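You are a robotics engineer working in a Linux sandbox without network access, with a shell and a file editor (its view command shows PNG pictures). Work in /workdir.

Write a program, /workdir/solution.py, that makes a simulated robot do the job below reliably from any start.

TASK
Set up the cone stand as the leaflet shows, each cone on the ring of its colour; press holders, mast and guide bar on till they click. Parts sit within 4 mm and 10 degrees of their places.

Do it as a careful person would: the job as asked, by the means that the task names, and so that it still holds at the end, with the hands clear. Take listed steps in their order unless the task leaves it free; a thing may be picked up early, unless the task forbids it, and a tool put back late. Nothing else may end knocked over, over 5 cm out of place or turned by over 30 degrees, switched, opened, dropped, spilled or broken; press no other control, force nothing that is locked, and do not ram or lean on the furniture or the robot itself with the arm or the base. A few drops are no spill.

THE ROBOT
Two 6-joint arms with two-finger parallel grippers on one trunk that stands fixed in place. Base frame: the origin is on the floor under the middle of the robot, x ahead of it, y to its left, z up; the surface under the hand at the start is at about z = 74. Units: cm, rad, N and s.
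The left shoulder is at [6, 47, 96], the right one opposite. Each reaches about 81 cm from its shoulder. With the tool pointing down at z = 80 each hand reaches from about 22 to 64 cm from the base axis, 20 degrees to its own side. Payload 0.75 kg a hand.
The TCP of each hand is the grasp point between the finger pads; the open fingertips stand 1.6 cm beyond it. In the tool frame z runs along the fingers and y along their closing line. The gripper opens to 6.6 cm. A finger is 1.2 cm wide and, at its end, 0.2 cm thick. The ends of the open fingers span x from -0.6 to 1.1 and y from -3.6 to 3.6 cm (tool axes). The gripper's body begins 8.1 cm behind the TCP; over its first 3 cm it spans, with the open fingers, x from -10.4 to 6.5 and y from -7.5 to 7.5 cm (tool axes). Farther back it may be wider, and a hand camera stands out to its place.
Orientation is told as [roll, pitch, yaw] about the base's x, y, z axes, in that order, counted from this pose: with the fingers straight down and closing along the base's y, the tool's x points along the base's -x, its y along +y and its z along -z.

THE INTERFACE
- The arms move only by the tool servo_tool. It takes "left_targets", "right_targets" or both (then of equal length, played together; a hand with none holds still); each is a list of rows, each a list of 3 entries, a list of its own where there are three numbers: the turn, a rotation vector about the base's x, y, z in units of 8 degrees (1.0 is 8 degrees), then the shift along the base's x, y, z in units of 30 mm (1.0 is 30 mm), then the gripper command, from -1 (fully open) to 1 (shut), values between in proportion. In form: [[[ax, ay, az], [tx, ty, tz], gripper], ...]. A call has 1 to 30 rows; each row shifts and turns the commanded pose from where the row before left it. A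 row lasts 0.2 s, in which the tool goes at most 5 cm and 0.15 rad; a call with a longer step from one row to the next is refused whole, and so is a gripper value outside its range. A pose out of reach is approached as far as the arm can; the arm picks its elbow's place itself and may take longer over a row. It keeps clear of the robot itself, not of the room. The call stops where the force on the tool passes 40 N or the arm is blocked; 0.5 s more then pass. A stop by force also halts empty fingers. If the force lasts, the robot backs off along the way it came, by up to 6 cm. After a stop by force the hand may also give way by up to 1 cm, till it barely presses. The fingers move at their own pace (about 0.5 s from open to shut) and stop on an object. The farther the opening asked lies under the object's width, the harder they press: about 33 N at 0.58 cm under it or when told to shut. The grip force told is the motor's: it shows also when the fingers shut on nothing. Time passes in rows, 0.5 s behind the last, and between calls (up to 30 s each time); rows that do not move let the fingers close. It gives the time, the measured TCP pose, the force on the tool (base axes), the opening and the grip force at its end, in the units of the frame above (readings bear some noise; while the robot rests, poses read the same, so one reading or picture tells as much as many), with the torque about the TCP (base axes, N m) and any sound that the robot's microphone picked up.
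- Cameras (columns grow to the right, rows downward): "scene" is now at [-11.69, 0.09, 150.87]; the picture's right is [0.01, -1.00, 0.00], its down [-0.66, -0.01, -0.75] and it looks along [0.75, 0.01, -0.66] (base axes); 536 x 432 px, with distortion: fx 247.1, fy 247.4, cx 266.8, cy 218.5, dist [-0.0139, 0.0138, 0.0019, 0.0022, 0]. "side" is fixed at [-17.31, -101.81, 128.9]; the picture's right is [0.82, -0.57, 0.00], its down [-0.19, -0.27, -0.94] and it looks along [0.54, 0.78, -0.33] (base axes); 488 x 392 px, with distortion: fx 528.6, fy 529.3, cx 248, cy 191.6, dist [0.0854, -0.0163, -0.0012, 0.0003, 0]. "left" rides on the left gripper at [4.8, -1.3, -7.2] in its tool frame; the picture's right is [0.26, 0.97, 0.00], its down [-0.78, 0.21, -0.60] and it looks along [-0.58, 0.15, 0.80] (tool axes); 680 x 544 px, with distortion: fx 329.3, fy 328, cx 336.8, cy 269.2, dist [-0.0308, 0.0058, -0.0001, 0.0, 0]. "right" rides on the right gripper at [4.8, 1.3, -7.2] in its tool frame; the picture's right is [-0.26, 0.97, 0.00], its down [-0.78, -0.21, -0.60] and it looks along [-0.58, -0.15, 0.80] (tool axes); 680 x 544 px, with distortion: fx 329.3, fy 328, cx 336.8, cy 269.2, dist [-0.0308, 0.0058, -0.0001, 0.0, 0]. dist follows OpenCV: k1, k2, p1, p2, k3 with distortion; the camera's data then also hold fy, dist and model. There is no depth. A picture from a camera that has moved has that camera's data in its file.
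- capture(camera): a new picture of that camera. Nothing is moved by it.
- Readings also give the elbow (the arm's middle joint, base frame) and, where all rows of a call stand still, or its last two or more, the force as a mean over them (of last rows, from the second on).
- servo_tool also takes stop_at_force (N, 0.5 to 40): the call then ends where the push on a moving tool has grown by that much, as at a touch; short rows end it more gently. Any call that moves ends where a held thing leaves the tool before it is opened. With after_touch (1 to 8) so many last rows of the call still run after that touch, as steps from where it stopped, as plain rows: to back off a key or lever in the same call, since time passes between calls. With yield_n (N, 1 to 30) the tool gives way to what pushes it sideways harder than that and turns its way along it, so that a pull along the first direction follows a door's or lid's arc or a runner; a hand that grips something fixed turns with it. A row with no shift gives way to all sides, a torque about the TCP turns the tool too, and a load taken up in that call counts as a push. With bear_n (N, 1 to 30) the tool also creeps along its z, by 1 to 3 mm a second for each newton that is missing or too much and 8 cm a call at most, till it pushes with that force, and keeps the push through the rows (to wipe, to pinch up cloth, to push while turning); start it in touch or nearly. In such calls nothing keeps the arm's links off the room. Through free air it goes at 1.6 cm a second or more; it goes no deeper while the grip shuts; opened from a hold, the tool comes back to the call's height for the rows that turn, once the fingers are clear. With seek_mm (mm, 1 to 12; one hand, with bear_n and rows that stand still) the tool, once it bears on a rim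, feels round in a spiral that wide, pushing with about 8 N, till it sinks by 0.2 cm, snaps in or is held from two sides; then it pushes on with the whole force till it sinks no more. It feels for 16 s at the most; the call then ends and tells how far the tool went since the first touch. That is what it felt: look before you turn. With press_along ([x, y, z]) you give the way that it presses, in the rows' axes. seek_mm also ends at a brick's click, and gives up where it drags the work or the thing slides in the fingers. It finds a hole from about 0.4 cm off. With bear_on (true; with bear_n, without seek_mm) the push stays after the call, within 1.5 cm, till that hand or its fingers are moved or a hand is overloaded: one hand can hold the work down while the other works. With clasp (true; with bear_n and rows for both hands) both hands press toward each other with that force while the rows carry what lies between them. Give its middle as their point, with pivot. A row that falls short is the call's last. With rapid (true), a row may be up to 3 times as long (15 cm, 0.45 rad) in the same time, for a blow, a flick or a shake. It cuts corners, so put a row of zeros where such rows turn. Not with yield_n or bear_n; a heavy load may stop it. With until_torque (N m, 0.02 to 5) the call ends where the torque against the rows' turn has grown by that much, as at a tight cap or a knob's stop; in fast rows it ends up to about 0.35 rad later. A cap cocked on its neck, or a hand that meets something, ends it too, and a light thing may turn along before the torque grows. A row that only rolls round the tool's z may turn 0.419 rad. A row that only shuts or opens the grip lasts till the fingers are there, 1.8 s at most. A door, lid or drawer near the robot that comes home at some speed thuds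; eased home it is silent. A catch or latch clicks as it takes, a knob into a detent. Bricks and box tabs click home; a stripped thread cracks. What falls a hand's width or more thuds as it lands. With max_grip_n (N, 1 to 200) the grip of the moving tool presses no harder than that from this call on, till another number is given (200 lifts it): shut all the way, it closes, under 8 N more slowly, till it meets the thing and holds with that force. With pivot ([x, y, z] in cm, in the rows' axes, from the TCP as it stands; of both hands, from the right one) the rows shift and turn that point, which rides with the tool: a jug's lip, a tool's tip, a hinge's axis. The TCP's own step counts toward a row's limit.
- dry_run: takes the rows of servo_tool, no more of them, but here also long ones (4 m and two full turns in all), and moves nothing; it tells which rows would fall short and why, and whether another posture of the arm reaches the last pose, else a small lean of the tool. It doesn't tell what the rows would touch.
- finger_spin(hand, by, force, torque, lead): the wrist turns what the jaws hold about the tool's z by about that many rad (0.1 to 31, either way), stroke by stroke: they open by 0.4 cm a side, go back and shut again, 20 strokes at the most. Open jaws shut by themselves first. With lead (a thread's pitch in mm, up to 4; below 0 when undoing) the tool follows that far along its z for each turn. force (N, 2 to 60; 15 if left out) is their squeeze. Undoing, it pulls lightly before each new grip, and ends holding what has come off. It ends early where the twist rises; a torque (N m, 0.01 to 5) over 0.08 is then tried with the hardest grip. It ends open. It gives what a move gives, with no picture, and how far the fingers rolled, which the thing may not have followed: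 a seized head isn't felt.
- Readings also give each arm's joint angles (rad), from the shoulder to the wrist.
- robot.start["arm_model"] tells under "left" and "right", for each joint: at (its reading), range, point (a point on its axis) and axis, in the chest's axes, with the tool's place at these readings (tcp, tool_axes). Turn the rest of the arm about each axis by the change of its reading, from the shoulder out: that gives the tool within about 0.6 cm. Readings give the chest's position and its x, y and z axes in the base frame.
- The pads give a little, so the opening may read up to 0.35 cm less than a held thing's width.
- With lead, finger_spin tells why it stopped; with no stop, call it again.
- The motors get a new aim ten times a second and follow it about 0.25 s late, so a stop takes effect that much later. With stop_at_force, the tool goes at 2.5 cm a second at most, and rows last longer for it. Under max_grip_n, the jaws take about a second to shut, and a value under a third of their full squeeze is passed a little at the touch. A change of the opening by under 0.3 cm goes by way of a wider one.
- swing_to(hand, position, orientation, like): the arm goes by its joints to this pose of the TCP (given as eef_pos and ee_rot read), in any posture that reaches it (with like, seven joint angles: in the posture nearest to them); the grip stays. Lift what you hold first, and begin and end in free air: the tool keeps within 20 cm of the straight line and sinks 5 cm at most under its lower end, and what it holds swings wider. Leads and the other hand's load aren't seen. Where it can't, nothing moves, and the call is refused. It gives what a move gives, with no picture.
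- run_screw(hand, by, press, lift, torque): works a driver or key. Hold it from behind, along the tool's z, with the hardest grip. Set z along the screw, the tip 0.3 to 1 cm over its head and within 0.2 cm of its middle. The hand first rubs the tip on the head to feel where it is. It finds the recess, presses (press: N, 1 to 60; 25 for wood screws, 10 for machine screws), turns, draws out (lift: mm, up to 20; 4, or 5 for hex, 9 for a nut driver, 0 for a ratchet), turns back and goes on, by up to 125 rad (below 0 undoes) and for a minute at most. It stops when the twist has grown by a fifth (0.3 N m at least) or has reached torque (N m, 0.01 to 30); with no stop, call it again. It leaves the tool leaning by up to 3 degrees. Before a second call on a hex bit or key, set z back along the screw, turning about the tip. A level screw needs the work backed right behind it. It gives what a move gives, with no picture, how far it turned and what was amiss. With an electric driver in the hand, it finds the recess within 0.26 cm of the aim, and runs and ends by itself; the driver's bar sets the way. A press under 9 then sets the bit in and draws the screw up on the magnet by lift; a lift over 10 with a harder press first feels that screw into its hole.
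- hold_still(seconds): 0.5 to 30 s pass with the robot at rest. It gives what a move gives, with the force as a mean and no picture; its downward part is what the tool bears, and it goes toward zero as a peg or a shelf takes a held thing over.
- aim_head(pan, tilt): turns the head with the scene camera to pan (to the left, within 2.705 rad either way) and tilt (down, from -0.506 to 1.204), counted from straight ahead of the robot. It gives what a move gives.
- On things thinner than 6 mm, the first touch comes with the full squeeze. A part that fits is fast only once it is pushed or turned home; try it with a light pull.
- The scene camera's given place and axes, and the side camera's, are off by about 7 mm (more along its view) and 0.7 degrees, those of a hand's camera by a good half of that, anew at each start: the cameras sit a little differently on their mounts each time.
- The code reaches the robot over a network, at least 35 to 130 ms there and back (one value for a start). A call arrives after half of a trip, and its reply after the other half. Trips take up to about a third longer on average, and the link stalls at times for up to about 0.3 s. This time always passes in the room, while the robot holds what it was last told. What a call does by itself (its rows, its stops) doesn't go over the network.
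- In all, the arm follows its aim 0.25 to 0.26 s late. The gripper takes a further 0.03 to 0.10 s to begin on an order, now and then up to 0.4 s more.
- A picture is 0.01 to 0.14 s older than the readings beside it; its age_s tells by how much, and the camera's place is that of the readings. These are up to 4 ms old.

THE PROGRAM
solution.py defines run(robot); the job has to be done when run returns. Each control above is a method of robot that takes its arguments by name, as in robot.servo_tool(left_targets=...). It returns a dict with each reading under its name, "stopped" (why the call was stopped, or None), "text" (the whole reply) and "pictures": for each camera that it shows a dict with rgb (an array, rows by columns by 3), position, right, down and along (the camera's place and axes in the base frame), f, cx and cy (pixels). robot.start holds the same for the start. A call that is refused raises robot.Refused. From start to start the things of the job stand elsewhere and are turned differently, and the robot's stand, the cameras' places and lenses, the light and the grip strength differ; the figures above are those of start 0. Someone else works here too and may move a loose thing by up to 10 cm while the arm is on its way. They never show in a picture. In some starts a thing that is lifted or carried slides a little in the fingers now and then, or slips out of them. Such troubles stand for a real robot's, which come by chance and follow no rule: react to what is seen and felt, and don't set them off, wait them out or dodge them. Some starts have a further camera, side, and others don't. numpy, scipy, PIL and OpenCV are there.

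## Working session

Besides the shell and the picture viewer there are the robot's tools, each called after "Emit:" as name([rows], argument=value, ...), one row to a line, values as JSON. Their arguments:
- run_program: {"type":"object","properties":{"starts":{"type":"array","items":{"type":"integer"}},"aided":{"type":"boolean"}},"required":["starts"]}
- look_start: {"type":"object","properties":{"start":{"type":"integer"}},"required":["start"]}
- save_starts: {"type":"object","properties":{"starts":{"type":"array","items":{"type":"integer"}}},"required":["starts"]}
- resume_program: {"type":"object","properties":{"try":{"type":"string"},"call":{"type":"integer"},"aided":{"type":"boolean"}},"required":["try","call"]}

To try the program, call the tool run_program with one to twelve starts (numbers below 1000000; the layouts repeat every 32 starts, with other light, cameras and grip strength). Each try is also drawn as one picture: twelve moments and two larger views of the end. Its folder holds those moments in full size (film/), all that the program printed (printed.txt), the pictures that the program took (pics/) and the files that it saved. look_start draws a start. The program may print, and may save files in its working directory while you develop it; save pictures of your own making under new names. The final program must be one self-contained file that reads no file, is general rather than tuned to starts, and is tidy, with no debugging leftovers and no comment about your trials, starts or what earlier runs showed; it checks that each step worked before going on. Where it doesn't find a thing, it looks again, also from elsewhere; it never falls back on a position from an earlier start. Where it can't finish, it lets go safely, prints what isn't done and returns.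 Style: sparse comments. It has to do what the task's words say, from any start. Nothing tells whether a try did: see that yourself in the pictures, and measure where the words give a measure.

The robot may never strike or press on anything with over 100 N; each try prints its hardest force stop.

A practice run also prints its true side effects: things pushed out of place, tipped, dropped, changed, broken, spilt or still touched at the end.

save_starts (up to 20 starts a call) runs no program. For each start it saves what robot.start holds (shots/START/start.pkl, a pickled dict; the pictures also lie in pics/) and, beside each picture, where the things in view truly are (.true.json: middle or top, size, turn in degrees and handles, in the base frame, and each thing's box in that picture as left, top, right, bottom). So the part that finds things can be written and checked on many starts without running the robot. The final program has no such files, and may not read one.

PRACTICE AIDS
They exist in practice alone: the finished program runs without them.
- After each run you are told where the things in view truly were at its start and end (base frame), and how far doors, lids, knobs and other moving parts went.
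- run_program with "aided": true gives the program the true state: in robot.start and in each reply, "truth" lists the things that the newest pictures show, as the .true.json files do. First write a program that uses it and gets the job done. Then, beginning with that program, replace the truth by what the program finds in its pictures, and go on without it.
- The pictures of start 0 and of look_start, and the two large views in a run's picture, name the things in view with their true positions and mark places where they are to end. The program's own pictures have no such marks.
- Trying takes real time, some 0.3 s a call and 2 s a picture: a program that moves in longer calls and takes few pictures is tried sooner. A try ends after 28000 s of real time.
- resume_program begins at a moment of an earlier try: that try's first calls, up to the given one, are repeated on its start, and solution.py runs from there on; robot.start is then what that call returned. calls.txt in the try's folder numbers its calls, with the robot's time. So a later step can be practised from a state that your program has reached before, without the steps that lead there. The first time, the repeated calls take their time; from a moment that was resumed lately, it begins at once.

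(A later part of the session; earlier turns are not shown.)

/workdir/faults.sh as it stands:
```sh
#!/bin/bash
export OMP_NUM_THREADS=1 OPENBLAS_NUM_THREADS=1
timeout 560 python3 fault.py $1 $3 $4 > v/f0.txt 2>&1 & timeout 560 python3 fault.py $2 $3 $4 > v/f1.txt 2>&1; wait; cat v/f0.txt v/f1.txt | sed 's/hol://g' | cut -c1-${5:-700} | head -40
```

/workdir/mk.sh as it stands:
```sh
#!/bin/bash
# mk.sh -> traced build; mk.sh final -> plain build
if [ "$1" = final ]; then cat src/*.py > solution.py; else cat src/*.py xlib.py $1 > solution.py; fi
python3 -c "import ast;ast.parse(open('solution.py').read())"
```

```bash
cd /workdir; cat xlib.py | head -120
```

```text
import pickle, time, traceback, builtins
np.set_printoptions(precision=2,suppress=True,linewidth=170)
LOG=[]; T0=time.time(); SPENT={}; TXT=[]
def say(*a): TXT.append(' '.join(map(str,a)))
def print(*a): say(*a); builtins.print(*a)
class Spy:
    def __init__(s,r): s._r=r; s.start=r.start; s.Refused=r.Refused; s.last=r.start.get('truth') or []; s.cap=None; s.n=0; s.clock=0; s.fmax=0; s.F={}; s.resets={'left':0,'right':0}; s.cmd={h:pose(r.start[h+'_eef_pos'],Rotation.from_euler('xyz',r.start[h+'_ee_rot']).as_matrix()@np.diag([-1.,1,-1])) for h in s.resets}
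    def __getattr__(s,n):
        f=getattr(s._r,n)
        def g(**k):
            t=time.time(); rep=f(**k); s.last=rep.get('truth') or s.last; s.n+=1; SPENT[n]=SPENT.get(n,0)+time.time()-t; s.clock=rep.get('clock',s.clock)
            if n=='capture': s.cap=rep
            for h in s.cmd:
                for rv,tv,_ in k.get(h+'_targets',()): s.cmd[h]=nudge(s.cmd[h],np.r_[np.array(tv)*3,np.array(rv)*8*DEG])
                if h+'_targets' in k and (rep.get('stopped') or any('out of reach' in key for key in rep)): s.resets[h]+=1
            for h in ('left','right'):
                if h+'_contact_force' in rep: s.F[h]=rep[h+'_contact_force']; s.fmax=max(s.fmax,np.linalg.norm(rep[h+'_contact_force']))
            if rep.get('heard') or rep.get('stopped'): say('    >> heard',rep.get('heard'),'stopped',rep.get('stopped'))
            if any('out of reach' in key for key in rep): say('    >> out of reach')
            return rep
        return g
def tr(rig,name,near=None):
    c=[t for t in rig.robot.last if name in t['name']]
    if not c: return None
    t=c[0] if near is None else min(c,key=lambda t:np.linalg.norm(np.array(t['centre'])-near))
    return t['centre'],t['tilt'],t['yaw']
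def trp(rig,part):
    if not part.known: return 'unknown'
    n,m={HOLDER_KIND:('holder',2.1),CONE_KIND:('overlock',5.3),MAST_KIND:('mast',12.6),BAR_KIND:('bar',.85)}[part.kind]
    c=apply(part.T,[0,0,m]); t=tr(rig,n,c); b=tr(rig,'stand base'); tilt=round(np.degrees(angle(part.T[:3,2],EZ)))
    if not t: return f'est {c} tilt {tilt}'
    s=f'true {t[0]} tilt {t[1]}/{tilt} err {c-t[0]}'
    return s+(f' base {b[0][:2]} {b[2]} err {rig.errors.x[:2]-b[0][:2]}' if b else '')
def short(p): return p.name.split()[1][:3]
def snap(self,arm,v,cam):
    LOG.append(dict(cam=cam,pic=dict(self.robot.cap['pictures'][cam]),T=v.T,gain=v.gain,tool=arm and arm.tool(),gap=arm and arm.gap,truth=self.robot.last,B=self.errors.frame(),
        parts=[p.T if p.known else None for p in self.parts],arms=[(a.q,a.gap,a.tool(),a.mount) for a in self.arms],x=self.errors.x.copy(),cov=self.errors.cov.copy(),board=self.room.board,leaflet=self.room.leaflet,call=self.robot.n))
_look=Rig.look; _measure=Rig.measure; _search_model=search_model; FITS=[]
def search_model(*a):
    f=_search_model(*a); FITS.append(f); return f
def measure(self,part,view,arm,*doubts):
    FITS.clear(); r=_measure(self,part,view,arm,*doubts)
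    if part.fitted and FITS: say("        seated",short(part),r,[round(f.support,2) for f in FITS],trp(self,part))
    if r is not None:
        f=max(FITS,key=lambda f:f.support); self.told.append(f"{short(part)}{'+' if r else '-' if part.known else ' LOST'}{f.support:.2f}"[:-3].replace('0.','')+f'{f.support:.2f}'[1:])
    return r
def look(self,arm,*wanted):
    W=arm.tool(); t0=time.process_time(); self.told=[]; before=[(p.T if p.known else None,p.cov) for p in self.parts]; v=_look(self,arm,*wanted); m=between(W,arm.tool())
    say('  look',len(LOG),arm.name,'base',v.base,np.linalg.norm(m[:3]).round(2),np.degrees(np.linalg.norm(m[3:])).round(1),' '.join(self.told),f'{time.process_time()-t0:.1f}s')
    for p in self.parts:
        if p in wanted or p.bearer in self.arms: say('       ',short(p),trp(self,p))
    snap(self,arm,v,arm.name); LOG[-1]['before']=before
    return v
Rig.look=look; Rig.measure=measure
_overview=Rig.overview
def overview(self,*a):
    v=_overview(self,*a); say('  look',len(LOG),'scene'); snap(self,None,v,'scene'); return v
Rig.overview=overview
_identify=Rig.identify
def identify(self,view,arm):
    old=[p for p in self.parts if p.known]; _identify(self,view,arm)
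    for p in self.parts:
        if p.known and p not in old: say('      new',short(p),trp(self,p).split(' base')[0])
Rig.identify=identify
def trace(cls,name,after=None):
    f=getattr(cls,name)
    def g(self,*a,**k):
        d=' '.join(x.name for x in a if hasattr(x,'name'))
        if not after: say(f'[{self.robot.n} t{self.robot.clock:.0f} r{time.time()-T0:.0f}] {name} {d}')
        try: r=f(self,*a,**k)
        except Trouble: raise
        except Exception:
            if name=='step': say(traceback.format_exc(limit=-3))
            raise
        if after:
            s=after(self,r,*a)
            if s: say(f'    {name} {d}:',s)
        return r
    setattr(cls,name,g)
def held(s,r,arm,*a):
    near=arm.load and arm.load.seat is not None and np.linalg.norm(s.offset(arm.load))<7
    return f"F {s.robot.F[arm.name]} gap {arm.gap}"+(f' off {s.offset(arm.load)} '+(trp(s,arm.load) if s.robot.last else '') if near else '')
for n in ('take','hand_over','insert','set_down','search','find_base','inspect','review','finish'): trace(Job,n)
for n in ('slide','lower','press'): trace(Job,n,held)
trace(Job,'step',lambda s,r:'')
trace(Job,'choose_grip',lambda s,r,p:r and f'{r[0]:.2f} {r[1].name} pinch {apply(r[2],PINCH)} z {r[2][:3,2]} toolz {(p.T@r[2])[:3,2]}')
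STATES=[]; _step=Job.step; AK=('aim','play','sag','drive_cov','opening','gain','mount'); PK=('local','cov','seat','fitted','mishaps'); JK=('head_error','head_gain','base_touched','base_lost')
def step(j):
    ix=lambda p:None if p is None else j.parts.index(p); B=[None,j.left,j.right,j.errors]
    STATES.append(copy.deepcopy(dict(call=j.robot.n,x=j.errors.x,cov=j.errors.cov,arms=[({k:getattr(a,k) for k in AK},ix(a.load)) for a in j.arms],parts=[({k:getattr(p,k) for k in PK},B.index(p.bearer)) for p in j.parts],
        room=(j.room.board,j.room.leaflet,j.room.unsure),job={k:getattr(j,k) for k in JK},current=ix(j.current),offered=[ix(p) for p in j.offered])))
    return _step(j)
Job.step=step
def restore(j,s):
    px=lambda i:None if i is None else j.parts[i]; B=[None,j.left,j.right,j.errors]
    j.errors.x,j.errors.cov=s['x'],s['cov']; j.room.board,j.room.leaflet,j.room.unsure=s['room']; vars(j).update(s['job']); j.current=px(s['current']); j.offered={px(i) for i in s['offered']}
    for a,(d,l) in zip(j.arms,s['arms']): vars(a).update(d); a.load=px(l)
    for p,(d,b) in zip(j.parts,s['parts']): vars(p).update(d); p.bearer=B[b]
RESUME=None; PATIENCE=2; MOVES=[]; _ld=Arm.learn_drive; _push=Arm.push
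def learn_drive(a,miss,way):
    MOVES.append(dict(side=a.side,call=a.robot.n,q=a.q.copy(),miss=miss,way=way,sag=a.sag,play=a.play,aim=a.aim.copy(),load=a.load and a.load.name,cmd=a.robot.cmd[a.name].copy(),resets=a.robot.resets[a.name],J=a.jacobian(a.tool()[:3,3]))); _ld(a,miss,way)
def push(a,q,force,point):
    z=a.tool()[:3,3]; r=_push(a,q,force,point); say(f'    push {force}: F {a.robot.F[a.name]} moved {a.tool()[:3,3]-z}'); return r
Arm.learn_drive=learn_drive; Arm.push=push
_init=Job.__init__
def init(j,robot):
    _init(j,robot)
    if RESUME:
        restore(j,pickle.loads(RESUME)); j.calibrate=lambda arm:None; robot.n=pickle.loads(RESUME)['call']
Job.__init__=init
_run=run
def run(robot):
    spy=Spy(robot)
    try: _run(spy)
    finally:
        for l in LOG: l['pic']['rgb']=cv2.imencode('.png',np.asarray(l['pic']['rgb']))[1]
        pickle.dump(LOG,open('log.pkl','wb')); pickle.dump(STATES,open('states.pkl','wb')); pickle.dump(MOVES,open('moves.pkl','wb')); print(f'sim {spy.clock:.0f} real {time.time()-T0:.0f} cpu {time.process_time():.0f} looks {len(LOG)} fmax {spy.fmax:.0f}'); open('trace.txt','w').write('\n'.join(TXT)+'\n')
```

```bash
cd /workdir; sed -i 's/PATIENCE=2;/PATIENCE=5;/' xlib.py; ./mk.sh; python3 -c "import solution" 2>&1 | tail -3; ./faults.sh 3,24 14,29 1 1 400 2>&1 | tail -12
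```

```text
3 FAIL NOTREAL SEARCH R5 !a_holder_didn't_click L5 <miss> !hand_missed_a_holder SEARCH L6 <slide> <slide> L5 <miss> !hand_missed_a_holder SEARCH L6 R5 <someone> yel:R5 SEARCH red:R4 <drop> !red_cone_slipped_out_of_hand SEARCH red:R5 gre:L5 blu:L5 mas:L3 gui:NONE !no_grip_on_guide_bar SEARCH gui:NONE !no_grip_on_guide_bar SEARCH gui:NONE !no_grip_on_guide_bar SEARCH gui:NONE !no_grip_on_guide_bar S
24 OK   real SEARCH L5 R5 L5 <stop> !left_arm_was_stopped:_blocked L6 <miss> !hand_missed_a_holder SEARCH L6 R5 red:R5 <drop> !red_cone_slipped_out_of_hand SEARCH gre:L5 yel:R3 <drop> !yellow_cone_slipped_out_of_hand SEARCH yel:R4 HAND <drop> !yellow_cone_slipped_out_of_hand SEARCH blu:L2 <drop> !blue_cone_slipped_out_of_hand SEARCH blu:L3 <slide> HAND mas:L2 <miss> !hand_missed_mast HAND gui:L4 |
14 OK   real SEARCH L5 <stop> !left_arm_was_stopped:_blocked L5 R5 <miss> !hand_missed_a_holder SEARCH R5 R4 <slide> blu:L5 SEARCH blu:L5 <stop> !left_arm_was_stopped:_blocked <slide> INSPECT- !blue_cone_doesn't_sit_right gre:L5 red:L5 <stop> !left_arm_was_stopped:_blocked blu:R6 <slide> INSPECT- !blue_cone_doesn't_sit_right blu:R7 yel:R3 <drop> !yellow_cone_slipped_out_of_hand SEARCH yel:R4 SEARC
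29 OK   real SEARCH L5 <stop> !left_arm_was_stopped:_blocked <drop> !a_holder_slipped_out_of_hand INSPECT- SEARCH L6 <stop> !left_arm_was_stopped:_blocked R5 L5 R5 <miss> !hand_missed_a_holder SEARCH R5 gre:L5 yel:R3 SEARCH yel:R4 HAND blu:L3 <someone> <miss> !hand_missed_blue_cone HAND SEARCH red:R-1 HAND mas:L3 gui:R1 HAND | sim 640 cpu 16
```

```bash
cd /workdir; cat fault.py | cut -c1-260 | head -90; cat v/f0.txt | cut -c380-1200 | head -3
```

```text
# stand-in with its own truth and random faults: finds exceptions and loops in the recovery code
from fake import *
import dev
GAP={HOLDER_KIND:3.4,CONE_KIND:4.3,MAST_KIND:.9,BAR_KIND:1.2}
class Real:
    def __init__(s,kind,T,look): s.kind=kind; s.T=T; s.hands={}; s.locked=False; s.look=look; s.seated=False
class FaultRobot(Fake):
    def hold_still(s,**k): return dict(s.state,heard=None,stopped=None)
    def servo_tool(s,**k):
        job=s.job; rng=job.rng; name='left' if 'left_targets' in k else 'right'; arm=getattr(job,name); st=s.state; rows=k[name+'_targets']
        assert 1<=len(rows)<=30
        T=T0=s.cmd[name]; stop=None
        if len(rows)>6 and rng.random()<job.p*.01: rows=rows[:rng.integers(1,len(rows))]; stop='blocked'; job.notes.append('<stop>')
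        for r,t,g in rows:
            assert np.linalg.norm(r)*8*DEG<=.15 and np.linalg.norm(t)*3<=5 and -1<=g<=1,(r,t,g)
            T=nudge(T,np.r_[np.array(t)*3,np.array(r)*8*DEG])
        s.cmd[name]=T; s.rows+=len(rows)+3; q=inverse(arm.side,T); W=shifted(T,arm.shoulder); gap=3.3*(1-g); far=np.linalg.norm(between(T0,T)[:3])
        mine=[r for r in job.real if name in r.hands]
        if gap<.1 and not mine and st[name+'_finger_gap']>.1:
            mine=[r for r in job.real if min(x.distance(apply(inv(r.T),apply(W,PINCH))) for x in r.kind.solids)<.8][:1]
            if mine and rng.random()<job.p*.05: mine=[]; job.notes.append('<miss>')
            for r in mine: r.hands[name]=inv(W)@r.T
        for r in mine:
            if gap>=.1:
                del r.hands[name]
                if not r.hands and not r.locked: job.land(r)
            else:
                if not r.locked: r.T=W@r.hands[name]; r.seated=False
                gap=GAP[r.kind]
                if far>2 and len(r.hands)==1 and not r.locked:
                    u=rng.random()
                    if u<job.p*.03: del r.hands[name]; gap=0; job.notes.append('<drop>'); job.land(r,True)
                    elif u<job.p*.08:
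                        d=rng.normal(size=2)*.4; r.hands[name]=pose(PINCH+[d[0],0,d[1]],about(1,rng.normal()*10*DEG))@pose(-PINCH)@r.hands[name]; r.T=W@r.hands[name]; job.notes.append('<slide>')
        if far>10 and rng.random()<job.p*.02:
            r=job.real[rng.integers(10)]
            if not r.hands and not r.locked and not r.seated: job.notes.append('<someone>'); job.land(r,True,5)
        st.update({name+'_eef_pos':W[:3,3],name+'_ee_rot':Rotation.from_matrix(W[:3,:3]@np.diag([-1.,1,-1])).as_euler('xyz'),name+'_joint angles':np.insert(q,2,0),name+'_finger_gap':gap,'stopped':stop,'heard':None})
        return dict(st)
class FaultJob(FakeJob):
    def __init__(s,n,seed,p):
        super().__init__(n,seed%2); s.robot.__class__=FaultRobot; s.p=p; s.rng=np.random.default_rng(1000*seed+n)
        s.real=[Real(p.kind,T,p.look) for p,T in zip(s.parts,s.truth[3])]
    def land(s,r,fall=False,far=3):
        B=s.truth[0]; l=inv(B)@r.T; k=r.kind; part=s.parts[s.real.index(r)]
        if r.T[2,2]>.97 and k.round and abs(l[0,3])<.6 and min(abs(l[1,3]-y) for y in PIN_Y.values())<.6 and l[2,3]<4:
            r.T=B@pose([0,min(PIN_Y.values(),key=lambda y:abs(y-l[1,3])),.28 if k is CONE_KIND else .1]); r.seated=True; return
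        P=apply(r.T,np.concatenate([p.points for p in part.pieces]))
        if not fall and (P[:,2]-s.room.ground(P)).min()<1.2: return
        if not fall: s.notes.append('<FELL>')
        for i in range(400):
            R=k.rests[s.rng.integers(len(k.rests))][0]
            if .3<abs(R[2,2])<.99 and k.round and R[2,2]>0: continue
            m=apply(r.T,k.middle)+np.r_[s.rng.normal(size=2)*(far+i/30),0]; T=resting(s.room,part,R,m+50*EZ,-EZ); S=apply(T,k.shell[:,:3])
            bodies=[(x.kind.solids,x.T) for x in s.real if x is not r]+[(BASE_SOLIDS,B),(RESTS,s.room.board),(LEAFLET_SOLIDS,s.room.leaflet),(TRUNK,pose())]
            if distances(bodies,S,3).min()>.8 and np.ptp(s.room.ground(S))==0 and apply(inv(s.room.board),S)[:,0].min()>-19: break
        r.T=T; r.seated=False
    def twin(s,p):
        c=[r for r in s.real if r.kind is p.kind and r.look==p.look]; r=min(c,key=lambda r:np.linalg.norm(apply(r.T,r.kind.middle)-p.middle))
        T=min((r.T@t for t in p.kind.turns),key=lambda T:np.abs(T-p.T).sum())
        return T if np.linalg.norm(apply(T,p.kind.middle)-p.middle)<(2.5 if p.loose else 6) and p.kind.differ(T[:3,:3],p.T[:3,:3])<.7 else None
    def measure(s,p,view,arm,*a):
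        T=s.twin(p)
        if T is None or s.rng.random()<s.p*.05:
            if T is None and p.loose: s.lose(p)
            return False
        p.put(T,p.bearer); p.cov=None; p.blur(.1,1); return True
    def look(s,arm,*w):
        v=types.SimpleNamespace(base=s.rng.random()>s.p*.03,found={})
        for p in s.parts:
            if p.known and (p.bearer in s.arms or p in w or p.loose and np.linalg.norm(p.middle-arm.tool()[:3,3])<22): v.found[p]=s.measure(p,v,arm)
        return v
    def search(s,needed):
        s.notes.append('SEARCH')
        for a in s.arms: s.park(a)
        for r in s.real:
            c=[p for p in s.parts if p.kind is r.kind and p.look==r.look]
            if not r.seated and not r.locked and not any(p.known and np.linalg.norm(p.middle-apply(r.T,r.kind.middle))<2.5 for p in c):
                for p in [p for p in c if not p.known][:1]: p.put(r.T); p.blur(.3,3)
        s.room.unsure=False
        for p in needed:
            if not p.known: raise Trouble(p.name+" wasn't found")
    def press(s,arm,part,eye):
        s.slide(arm,s.raised(part,0)); r=[r for r in s.real if arm.name in r.hands]
        if part.kind.clicks and r and s.rng.random()>s.p*.15 and np.linalg.norm(r[0].T[:3,3]-s.seat(part)[:3,3])<.6: arm.heard.append('snap'); r[0].locked=True; r[0].T=s.seat(part)
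        return s.clicked()
    def choose_grip(s,part):
        r=Job.choose_grip(s,part); nm=part.name.split()[1][:3]; s.notes.append(f'{nm}:{r[1].name[0].upper()}{r[0]:.0f}' if r else nm+':NONE'); return r
    enter=Job.enter
    def inspect(s,p,arm=None):
e_bar SEARCH gui:NONE !no_grip_on_guide_bar SEARCH gui:NONE !no_grip_on_guide_bar SEARCH gui:NONE !no_grip_on_guide_bar SEARCH gui:NONE !no_grip_on_guide_bar SEARCH gui:NONE !no_grip_on_guide_bar | sim 448 cpu 15
mas:L2 <miss> !hand_missed_mast HAND gui:L4 | sim 607 cpu 11
```

Emit:
run_program(starts=[38,44,47,48,50,51,54,55,58,59,62,35], aided=true)

```text
start 38: the program ran to its end; ended at 769 s after 314 calls; force stops 0; side effects: none; picture: runs/027_start38/film.png
truly, at the start (base frame, cm): overlock cone middle [59.7, -26.9, 80.6], turned -83.0 degrees; overlock cone middle [50.1, 31.2, 80.6], turned -89.0 degrees; overlock cone middle [46.2, -33.4, 79.3], turned 101.0 degrees; overlock cone middle [57.7, 39.2, 76.4], turned -173.0 degrees; cone holder middle [36.7, 32.1, 77.0], turned 83.0 degrees; cone holder middle [42.0, -0.1, 77.4], turned -81.0 degrees; cone holder middle [54.7, -35.3, 76.1], turned -16.0 degrees; cone holder middle [37.0, -33.3, 76.1], turned 138.0 degrees; stand mast middle [47.5, 0.6, 76.6], turned -119.0 degrees; guide bar middle [46.2, -19.2, 76.1], turned 0.0 degrees; cone stand board middle [52.5, 0.5, 75.3], turned -90.0 degrees; stand base middle [58.0, 0.5, 78.3], turned -90.0 degrees
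truly, at the end (base frame, cm): overlock cone middle [57.9, 12.6, 83.1], turned -55.0 degrees; overlock cone middle [57.9, 5.4, 83.2], turned -29.0 degrees; overlock cone middle [58.0, -4.2, 83.1], turned -112.0 degrees; overlock cone middle [57.9, -11.6, 83.1], turned 176.0 degrees; cone holder middle [58.0, 12.5, 79.6], turned -87.0 degrees; cone holder middle [58.0, 5.3, 79.7], turned -106.0 degrees; cone holder middle [57.9, -11.5, 79.6], turned -89.0 degrees; cone holder middle [57.9, -4.3, 79.6], turned -68.0 degrees; stand mast middle [58.0, 0.5, 90.3], turned -90.0 degrees; guide bar middle [58.0, 0.5, 102.8], turned 90.0 degrees
The cone stand is set up.
sim 769 real 964 cpu 80 looks 78 fmax 11

start 44: the program ran to its end; ended at 699 s after 292 calls; force stops 0; side effects: none; picture: runs/027_start44/film.png
truly, at the start (base frame, cm): overlock cone middle [58.8, -45.4, 76.4], turned 1.0 degrees; overlock cone middle [37.9, 32.0, 79.3], turned 47.0 degrees; overlock cone middle [47.7, -25.3, 80.6], turned -61.0 degrees; overlock cone middle [48.3, 20.1, 80.6], turned 4.0 degrees; cone holder middle [50.7, 30.3, 76.1], turned -33.0 degrees; cone holder middle [60.5, 27.7, 77.0], turned 69.0 degrees; cone holder middle [34.4, -22.0, 77.4], turned 24.0 degrees; cone holder middle [30.6, -30.9, 76.8], turned -140.0 degrees; stand mast middle [42.5, -4.4, 76.6], turned -116.0 degrees; guide bar middle [34.1, -2.7, 76.1], turned 90.0 degrees; cone stand board middle [47.5, -4.5, 75.3], turned -90.0 degrees; stand base middle [53.0, -4.5, 78.3], turned -90.0 degrees
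truly, at the end (base frame, cm): overlock cone middle [52.9, 7.5, 83.1], turned 124.0 degrees; overlock cone middle [53.0, 0.4, 83.1], turned 128.0 degrees; overlock cone middle [53.0, -9.4, 83.1], turned -161.0 degrees; overlock cone middle [53.0, -16.6, 83.1], turned -120.0 degrees; cone holder middle [53.0, 0.3, 79.6], turned 29.0 degrees; cone holder middle [53.0, 7.5, 79.6], turned 23.0 degrees; cone holder middle [53.0, -9.3, 79.6], turned 151.0 degrees; cone holder middle [53.0, -16.5, 79.6], turned 77.0 degrees; stand mast middle [53.0, -4.5, 90.3], turned 90.0 degrees; guide bar middle [53.0, -4.5, 102.8], turned 91.0 degrees
The cone stand is set up.
sim 699 real 896 cpu 84 looks 73 fmax 12

start 47: the program ran to its end; ended at 901 s after 372 calls; force stops 0; side effects: none; picture: runs/027_start47/film.png
truly, at the start (base frame, cm): overlock cone middle [39.9, -19.0, 80.6], turned -118.0 degrees; overlock cone middle [49.0, 24.3, 80.6], turned 25.0 degrees; overlock cone middle [46.3, -34.1, 79.3], turned 0.0 degrees; overlock cone middle [57.2, 34.9, 79.3], turned -142.0 degrees; cone holder middle [37.3, 36.0, 76.1], turned -111.0 degrees; cone holder middle [35.9, 19.5, 77.4], turned 23.0 degrees; cone holder middle [30.3, -27.8, 76.8], turned -88.0 degrees; cone holder middle [55.8, -34.5, 76.1], turned -106.0 degrees; stand mast middle [42.5, 0.6, 76.6], turned -115.0 degrees; guide bar middle [31.4, -1.4, 74.9], turned -86.0 degrees; cone stand board middle [47.5, 0.5, 75.3], turned -90.0 degrees; stand base middle [53.0, 0.5, 78.3], turned -90.0 degrees; cone stand leaflet middle [76.8, 2.2, 87.3], turned -94.0 degrees
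truly, at the end (base frame, cm): overlock cone middle [52.9, 12.5, 83.1], turned -137.0 degrees; overlock cone middle [52.9, 5.4, 83.1], turned -95.0 degrees; overlock cone middle [53.0, -4.3, 83.1], turned -55.0 degrees; overlock cone middle [52.9, -11.4, 83.1], turned -113.0 degrees; cone holder middle [53.0, 12.5, 79.6], turned 119.0 degrees; cone holder middle [53.0, 5.3, 79.6], turned -116.0 degrees; cone holder middle [53.0, -11.5, 79.6], turned 125.0 degrees; cone holder middle [53.0, -4.3, 79.6], turned -122.0 degrees; stand mast middle [53.0, 0.5, 90.3], turned 90.0 degrees; guide bar middle [53.0, 0.5, 102.8], turned -90.0 degrees
The cone stand is set up.
sim 901 real 1193 cpu 116 looks 95 fmax 13

start 48: the program ran to its end; ended at 752 s after 300 calls; force stops 0; side effects: none; picture: runs/027_start48/film.png
truly, at the start (base frame, cm): overlock cone middle [46.9, -40.2, 76.4], turned 176.0 degrees; overlock cone middle [39.3, 37.3, 79.3], turned -29.0 degrees; overlock cone middle [56.4, -29.4, 80.6], turned -3.0 degrees; overlock cone middle [58.8, 28.3, 80.6], turned -10.0 degrees; cone holder middle [30.2, 30.2, 76.7], turned 73.0 degrees; cone holder middle [40.0, 18.4, 77.4], turned -47.0 degrees; cone holder middle [37.3, -17.8, 77.4], turned -99.0 degrees; cone holder middle [48.1, -23.4, 77.4], turned 163.0 degrees; stand mast middle [42.5, 0.6, 76.6], turned -123.0 degrees; guide bar middle [36.7, 0.5, 76.3], turned -90.0 degrees; cone stand board middle [47.5, 0.5, 75.3], turned -90.0 degrees; stand base middle [53.0, 0.5, 78.3], turned -90.0 degrees
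truly, at the end (base frame, cm): overlock cone middle [53.0, 12.5, 83.1], turned 26.0 degrees; overlock cone middle [52.9, 5.3, 83.1], turned 40.0 degrees; overlock cone middle [52.9, -4.4, 83.1], turned -34.0 degrees; overlock cone middle [52.9, -11.6, 83.1], turned 21.0 degrees; cone holder middle [53.0, 12.5, 79.6], turned -139.0 degrees; cone holder middle [53.0, 5.3, 79.6], turned 40.0 degrees; cone holder middle [53.0, -4.3, 79.6], turned 166.0 degrees; cone holder middle [53.0, -11.5, 79.6], turned -90.0 degrees; stand mast middle [53.0, 0.5, 90.3], turned 89.0 degrees; guide bar middle [53.0, 0.5, 102.8], turned -90.0 degrees
The cone stand is set up.
sim 752 real 956 cpu 87 looks 75 fmax 12

start 50: the program ran to its end; ended at 999 s after 417 calls; force stops 0; side effects: none; picture: runs/027_start50/film.png
truly, at the start (base frame, cm): overlock cone middle [54.3, -28.9, 79.3], turned 82.0 degrees; overlock cone middle [47.3, 34.5, 80.6], turned 35.0 degrees; overlock cone middle [34.8, -18.9, 80.6], turned -148.0 degrees; overlock cone middle [35.7, 30.6, 80.6], turned 145.0 degrees; cone holder middle [57.9, 35.3, 77.4], turned -151.0 degrees; cone holder middle [30.6, 7.4, 76.8], turned -96.0 degrees; cone holder middle [65.0, -21.2, 76.7], turned -146.0 degrees; cone holder middle [44.7, -29.6, 76.1], turned 57.0 degrees; stand mast middle [42.5, 5.6, 76.6], turned -107.0 degrees; guide bar middle [36.7, 5.5, 76.3], turned -90.0 degrees; cone stand board middle [47.5, 5.5, 75.3], turned -90.0 degrees; stand base middle [53.0, 5.5, 78.3], turned -90.0 degrees
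truly, at the end (base frame, cm): overlock cone middle [53.0, 17.5, 83.2], turned 161.0 degrees; overlock cone middle [52.9, 10.3, 83.1], turned -75.0 degrees; overlock cone middle [53.0, 0.8, 83.1], turned 122.0 degrees; overlock cone middle [52.9, -6.4, 83.1], turned 20.0 degrees; cone holder middle [53.0, 17.5, 79.7], turned -72.0 degrees; cone holder middle [53.0, 10.3, 79.6], turned 73.0 degrees; cone holder middle [53.0, 0.7, 79.6], turned -89.0 degrees; cone holder middle [53.0, -6.5, 79.6], turned 150.0 degrees; stand mast middle [53.0, 5.5, 90.3], turned -91.0 degrees; guide bar middle [53.0, 5.5, 102.8], turned -90.0 degrees
Trouble: the mast has turned in the hand
The cone stand is set up.
sim 999 real 1281 cpu 109 looks 107 fmax 14

start 51: the program ran to its end; ended at 685 s after 290 calls; force stops 0; side effects: none; picture: runs/027_start51/film.png
truly, at the start (base frame, cm): overlock cone middle [56.9, -21.1, 80.6], turned 93.0 degrees; overlock cone middle [43.2, 31.0, 80.6], turned 111.0 degrees; overlock cone middle [32.6, -16.9, 80.6], turned -11.0 degrees; overlock cone middle [65.5, 33.1, 79.3], turned -171.0 degrees; cone holder middle [33.2, 33.8, 77.4], turned 50.0 degrees; cone holder middle [30.5, 17.0, 76.8], turned 104.0 degrees; cone holder middle [64.4, -22.9, 76.8], turned -88.0 degrees; cone holder middle [30.4, -4.7, 76.8], turned 73.0 degrees; stand mast middle [42.5, 5.6, 76.6], turned -113.0 degrees; guide bar middle [36.7, 5.5, 76.3], turned -90.0 degrees; cone stand board middle [47.5, 5.5, 75.3], turned -90.0 degrees; stand base middle [53.0, 5.5, 78.3], turned -90.0 degrees
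truly, at the end (base frame, cm): overlock cone middle [53.1, 17.6, 83.1], turned 158.0 degrees; overlock cone middle [53.0, 10.5, 83.1], turned -164.0 degrees; overlock cone middle [53.1, 0.8, 83.1], turned 50.0 degrees; overlock cone middle [53.1, -6.5, 83.1], turned 117.0 degrees; cone holder middle [53.0, 17.5, 79.6], turned -49.0 degrees; cone holder middle [53.0, 10.3, 79.6], turned -117.0 degrees; cone holder middle [53.1, 0.7, 79.6], turned -140.0 degrees; cone holder middle [53.1, -6.5, 79.6], turned -50.0 degrees; stand mast middle [53.0, 5.5, 90.3], turned 90.0 degrees; guide bar middle [53.0, 5.5, 102.8], turned -90.0 degrees
The cone stand is set up.
sim 685 real 887 cpu 72 looks 71 fmax 13

start 54: the program ran to its end; ended at 710 s after 286 calls; force stops 0; side effects: none; picture: runs/027_start54/film.png
truly, at the start (base frame, cm): overlock cone middle [61.3, -31.9, 80.6], turned -88.0 degrees; overlock cone middle [56.4, 18.6, 80.6], turned -101.0 degrees; overlock cone middle [51.5, -33.0, 80.6], turned -128.0 degrees; overlock cone middle [44.7, 31.0, 79.3], turned -148.0 degrees; cone holder middle [30.5, 24.4, 76.8], turned 178.0 degrees; cone holder middle [55.9, 27.8, 77.0], turned -173.0 degrees; cone holder middle [39.6, -24.9, 77.4], turned 46.0 degrees; cone holder middle [34.9, -35.3, 77.4], turned 163.0 degrees; stand mast middle [42.5, -4.4, 76.6], turned -127.0 degrees; guide bar middle [36.7, -4.5, 76.3], turned -90.0 degrees; cone stand board middle [47.5, -4.5, 75.3], turned -90.0 degrees; stand base middle [53.0, -4.5, 78.3], turned -90.0 degrees
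truly, at the end (base frame, cm): overlock cone middle [52.7, 7.5, 83.1], turned -108.0 degrees; overlock cone middle [52.9, 0.3, 83.1], turned -168.0 degrees; overlock cone middle [52.8, -9.3, 83.1], turned -12.0 degrees; overlock cone middle [52.9, -16.6, 83.1], turned -74.0 degrees; cone holder middle [52.9, 0.4, 79.6], turned -90.0 degrees; cone holder middle [52.8, 7.6, 79.6], turned 49.0 degrees; cone holder middle [52.9, -9.2, 79.6], turned -176.0 degrees; cone holder middle [53.0, -16.4, 79.6], turned -63.0 degrees; stand mast middle [52.9, -4.4, 90.3], turned 89.0 degrees; guide bar middle [52.9, -4.4, 102.8], turned -89.0 degrees
The cone stand is set up.
sim 710 real 977 cpu 90 looks 74 fmax 14

start 55: the program ran to its end; ended at 902 s after 351 calls; force stops 0; side effects: none; picture: runs/027_start55/film.png
truly, at the start (base frame, cm): overlock cone middle [59.7, -19.2, 80.6], turned 121.0 degrees; overlock cone middle [40.1, 32.9, 80.6], turned -148.0 degrees; overlock cone middle [37.8, -14.1, 80.6], turned -169.0 degrees; overlock cone middle [58.1, 33.1, 80.6], turned -126.0 degrees; cone holder middle [31.0, 36.2, 76.9], turned 157.0 degrees; cone holder middle [49.1, 38.4, 76.8], turned -22.0 degrees; cone holder middle [30.4, -0.2, 76.8], turned 2.0 degrees; cone holder middle [39.1, -27.7, 76.8], turned 119.0 degrees; stand mast middle [42.5, 5.6, 76.6], turned -118.0 degrees; guide bar middle [36.7, 5.5, 76.3], turned -90.0 degrees; cone stand board middle [47.5, 5.5, 75.3], turned -90.0 degrees; stand base middle [53.0, 5.5, 78.3], turned -90.0 degrees; cone stand leaflet middle [79.4, 5.3, 87.3], turned -86.0 degrees
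truly, at the end (base frame, cm): overlock cone middle [55.9, 16.8, 83.1], turned 140.0 degrees; overlock cone middle [55.0, 9.6, 83.2], turned 126.0 degrees; overlock cone middle [53.8, 0.1, 83.2], turned -114.0 degrees; overlock cone middle [52.9, -7.0, 83.1], turned -91.0 degrees; cone holder middle [55.0, 9.6, 79.7], turned -95.0 degrees; cone holder middle [55.8, 16.8, 79.6], turned -171.0 degrees; cone holder middle [53.8, 0.1, 79.7], turned 82.0 degrees; cone holder middle [53.0, -7.0, 79.6], turned -92.0 degrees; stand mast middle [54.4, 4.9, 90.3], turned -99.0 degrees; guide bar middle [54.4, 4.9, 102.8], turned -96.0 degrees
Trouble: the left arm can't reach
Trouble: the guide bar slipped out of the hand
The cone stand is set up.
sim 902 real 1176 cpu 134 looks 95 fmax 14

start 58: the program ran to its end; ended at 757 s after 318 calls; force stops 0; side effects: none; picture: runs/027_start58/film.png
truly, at the start (base frame, cm): overlock cone middle [61.8, -33.2, 80.6], turned 162.0 degrees; overlock cone middle [43.2, 29.8, 79.3], turned -2.0 degrees; overlock cone middle [49.4, -35.2, 80.6], turned 35.0 degrees; overlock cone middle [61.3, 21.5, 80.6], turned 75.0 degrees; cone holder middle [38.9, 20.4, 77.4], turned -118.0 degrees; cone holder middle [40.0, 12.9, 77.4], turned -162.0 degrees; cone holder middle [37.0, -27.0, 77.4], turned -167.0 degrees; cone holder middle [31.0, -35.1, 76.9], turned 116.0 degrees; stand mast middle [42.5, -4.4, 76.6], turned -128.0 degrees; guide bar middle [30.2, 10.1, 74.9], turned -90.0 degrees; cone stand board middle [47.5, -4.5, 75.3], turned -90.0 degrees; stand base middle [53.0, -4.5, 78.3], turned -90.0 degrees
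truly, at the end (base frame, cm): overlock cone middle [52.8, 7.5, 83.2], turned -108.0 degrees; overlock cone middle [52.8, 0.4, 83.1], turned -179.0 degrees; overlock cone middle [53.0, -9.3, 83.1], turned 174.0 degrees; overlock cone middle [52.9, -16.4, 83.1], turned 4.0 degrees; cone holder middle [52.9, 7.5, 79.7], turned 104.0 degrees; cone holder middle [52.9, 0.3, 79.6], turned 74.0 degrees; cone holder middle [52.9, -9.3, 79.6], turned 73.0 degrees; cone holder middle [53.0, -16.5, 79.6], turned 1.0 degrees; stand mast middle [52.9, -4.5, 90.3], turned 92.0 degrees; guide bar middle [52.9, -4.5, 102.8], turned -90.0 degrees
The cone stand is set up.
sim 757 real 1008 cpu 92 looks 81 fmax 15

start 59: the program ran to its end; ended at 742 s after 317 calls; force stops 0; side effects: none; picture: runs/027_start59/film.png
truly, at the start (base frame, cm): overlock cone middle [70.1, -25.7, 76.4], turned 141.0 degrees; overlock cone middle [49.4, 40.8, 79.3], turned 109.0 degrees; overlock cone middle [50.8, -35.1, 76.4], turned -174.0 degrees; overlock cone middle [59.7, 32.1, 80.6], turned -15.0 degrees; cone holder middle [37.3, 36.4, 77.4], turned 79.0 degrees; cone holder middle [37.0, 22.6, 77.4], turned -10.0 degrees; cone holder middle [34.9, -13.1, 77.4], turned 62.0 degrees; cone holder middle [35.7, -30.1, 76.1], turned 161.0 degrees; stand mast middle [42.5, 5.6, 76.6], turned -118.0 degrees; guide bar middle [36.7, 5.5, 76.3], turned -90.0 degrees; cone stand board middle [47.5, 5.5, 75.3], turned -90.0 degrees; stand base middle [53.0, 5.5, 78.3], turned -90.0 degrees
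truly, at the end (base frame, cm): overlock cone middle [53.1, 17.5, 83.2], turned -31.0 degrees; overlock cone middle [53.0, 10.4, 83.1], turned 175.0 degrees; overlock cone middle [52.9, 0.7, 83.2], turned -157.0 degrees; overlock cone middle [52.9, -6.4, 83.1], turned -107.0 degrees; cone holder middle [53.0, 17.5, 79.7], turned -44.0 degrees; cone holder middle [53.0, 10.3, 79.6], turned -145.0 degrees; cone holder middle [53.0, 0.7, 79.7], turned -163.0 degrees; cone holder middle [53.0, -6.5, 79.6], turned -34.0 degrees; stand mast middle [53.0, 5.5, 90.3], turned -91.0 degrees; guide bar middle [53.0, 5.5, 102.8], turned -90.0 degrees
Trouble: a holder slipped out of the hand
Trouble: the red cone slipped out of the hand
The cone stand is set up.
sim 742 real 955 cpu 88 looks 82 fmax 13

start 62: the program ran to its end; ended at 741 s after 295 calls; force stops 0; side effects: none; picture: runs/027_start62/film.png
truly, at the start (base frame, cm): overlock cone middle [58.8, -24.5, 80.6], turned -136.0 degrees; overlock cone middle [43.2, 23.7, 80.6], turned -166.0 degrees; overlock cone middle [43.2, -30.0, 79.3], turned 168.0 degrees; overlock cone middle [60.4, 32.2, 80.6], turned 178.0 degrees; cone holder middle [30.4, 15.9, 76.8], turned 91.0 degrees; cone holder middle [46.4, 41.3, 76.1], turned -158.0 degrees; cone holder middle [30.4, -12.4, 76.8], turned 57.0 degrees; cone holder middle [35.0, -24.9, 77.4], turned 162.0 degrees; stand mast middle [42.5, 5.6, 76.6], turned -122.0 degrees; guide bar middle [36.7, 5.5, 76.3], turned -90.0 degrees; cone stand board middle [47.5, 5.5, 75.3], turned -90.0 degrees; stand base middle [53.0, 5.5, 78.3], turned -90.0 degrees
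truly, at the end (base frame, cm): overlock cone middle [52.9, 17.5, 83.1], turned -79.0 degrees; overlock cone middle [52.7, 10.4, 83.1], turned -74.0 degrees; overlock cone middle [52.9, 0.7, 83.1], turned 92.0 degrees; overlock cone middle [53.0, -6.5, 83.1], turned -142.0 degrees; cone holder middle [52.8, 10.3, 79.6], turned -152.0 degrees; cone holder middle [52.7, 17.5, 79.6], turned -41.0 degrees; cone holder middle [52.9, 0.7, 79.6], turned -69.0 degrees; cone holder middle [52.9, -6.5, 79.6], turned -48.0 degrees; stand mast middle [52.8, 5.5, 90.3], turned -90.0 degrees; guide bar middle [52.8, 5.5, 102.8], turned -90.0 degrees
The cone stand is set up.
sim 741 real 947 cpu 94 looks 75 fmax 15

start 35: the program ran to its end; ended at 710 s after 276 calls; force stops 0; side effects: none; picture: runs/027_start35/film.png
truly, at the start (base frame, cm): overlock cone middle [44.8, -35.4, 76.4], turned 17.0 degrees; overlock cone middle [51.0, 26.1, 80.6], turned 155.0 degrees; overlock cone middle [62.5, -30.3, 76.3], turned 48.0 degrees; overlock cone middle [30.1, 41.4, 79.3], turned -37.0 degrees; cone holder middle [52.9, 34.6, 77.4], turned -75.0 degrees; cone holder middle [42.5, 34.1, 77.4], turned 142.0 degrees; cone holder middle [44.7, -17.8, 77.4], turned 106.0 degrees; cone holder middle [28.3, -20.3, 77.4], turned -172.0 degrees; stand mast middle [37.5, 5.6, 76.6], turned -119.0 degrees; guide bar middle [29.5, 13.3, 76.1], turned -88.0 degrees; cone stand board middle [42.5, 5.5, 75.3], turned -90.0 degrees; stand base middle [48.0, 5.5, 78.3], turned -90.0 degrees
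truly, at the end (base frame, cm): overlock cone middle [48.1, 17.5, 83.1], turned 63.0 degrees; overlock cone middle [48.1, 10.2, 83.1], turned -75.0 degrees; overlock cone middle [47.9, 0.8, 83.1], turned 63.0 degrees; overlock cone middle [47.9, -6.5, 83.1], turned -8.0 degrees; cone holder middle [48.0, 10.3, 79.6], turned -29.0 degrees; cone holder middle [48.0, 17.5, 79.6], turned -37.0 degrees; cone holder middle [48.0, -6.5, 79.6], turned 17.0 degrees; cone holder middle [48.0, 0.7, 79.6], turned 104.0 degrees; stand mast middle [48.0, 5.5, 90.3], turned -91.0 degrees; guide bar middle [48.0, 5.5, 102.8], turned -90.0 degrees
Trouble: no grip on the guide bar
The cone stand is set up.
sim 710 real 895 cpu 88 looks 69 fmax 11
```

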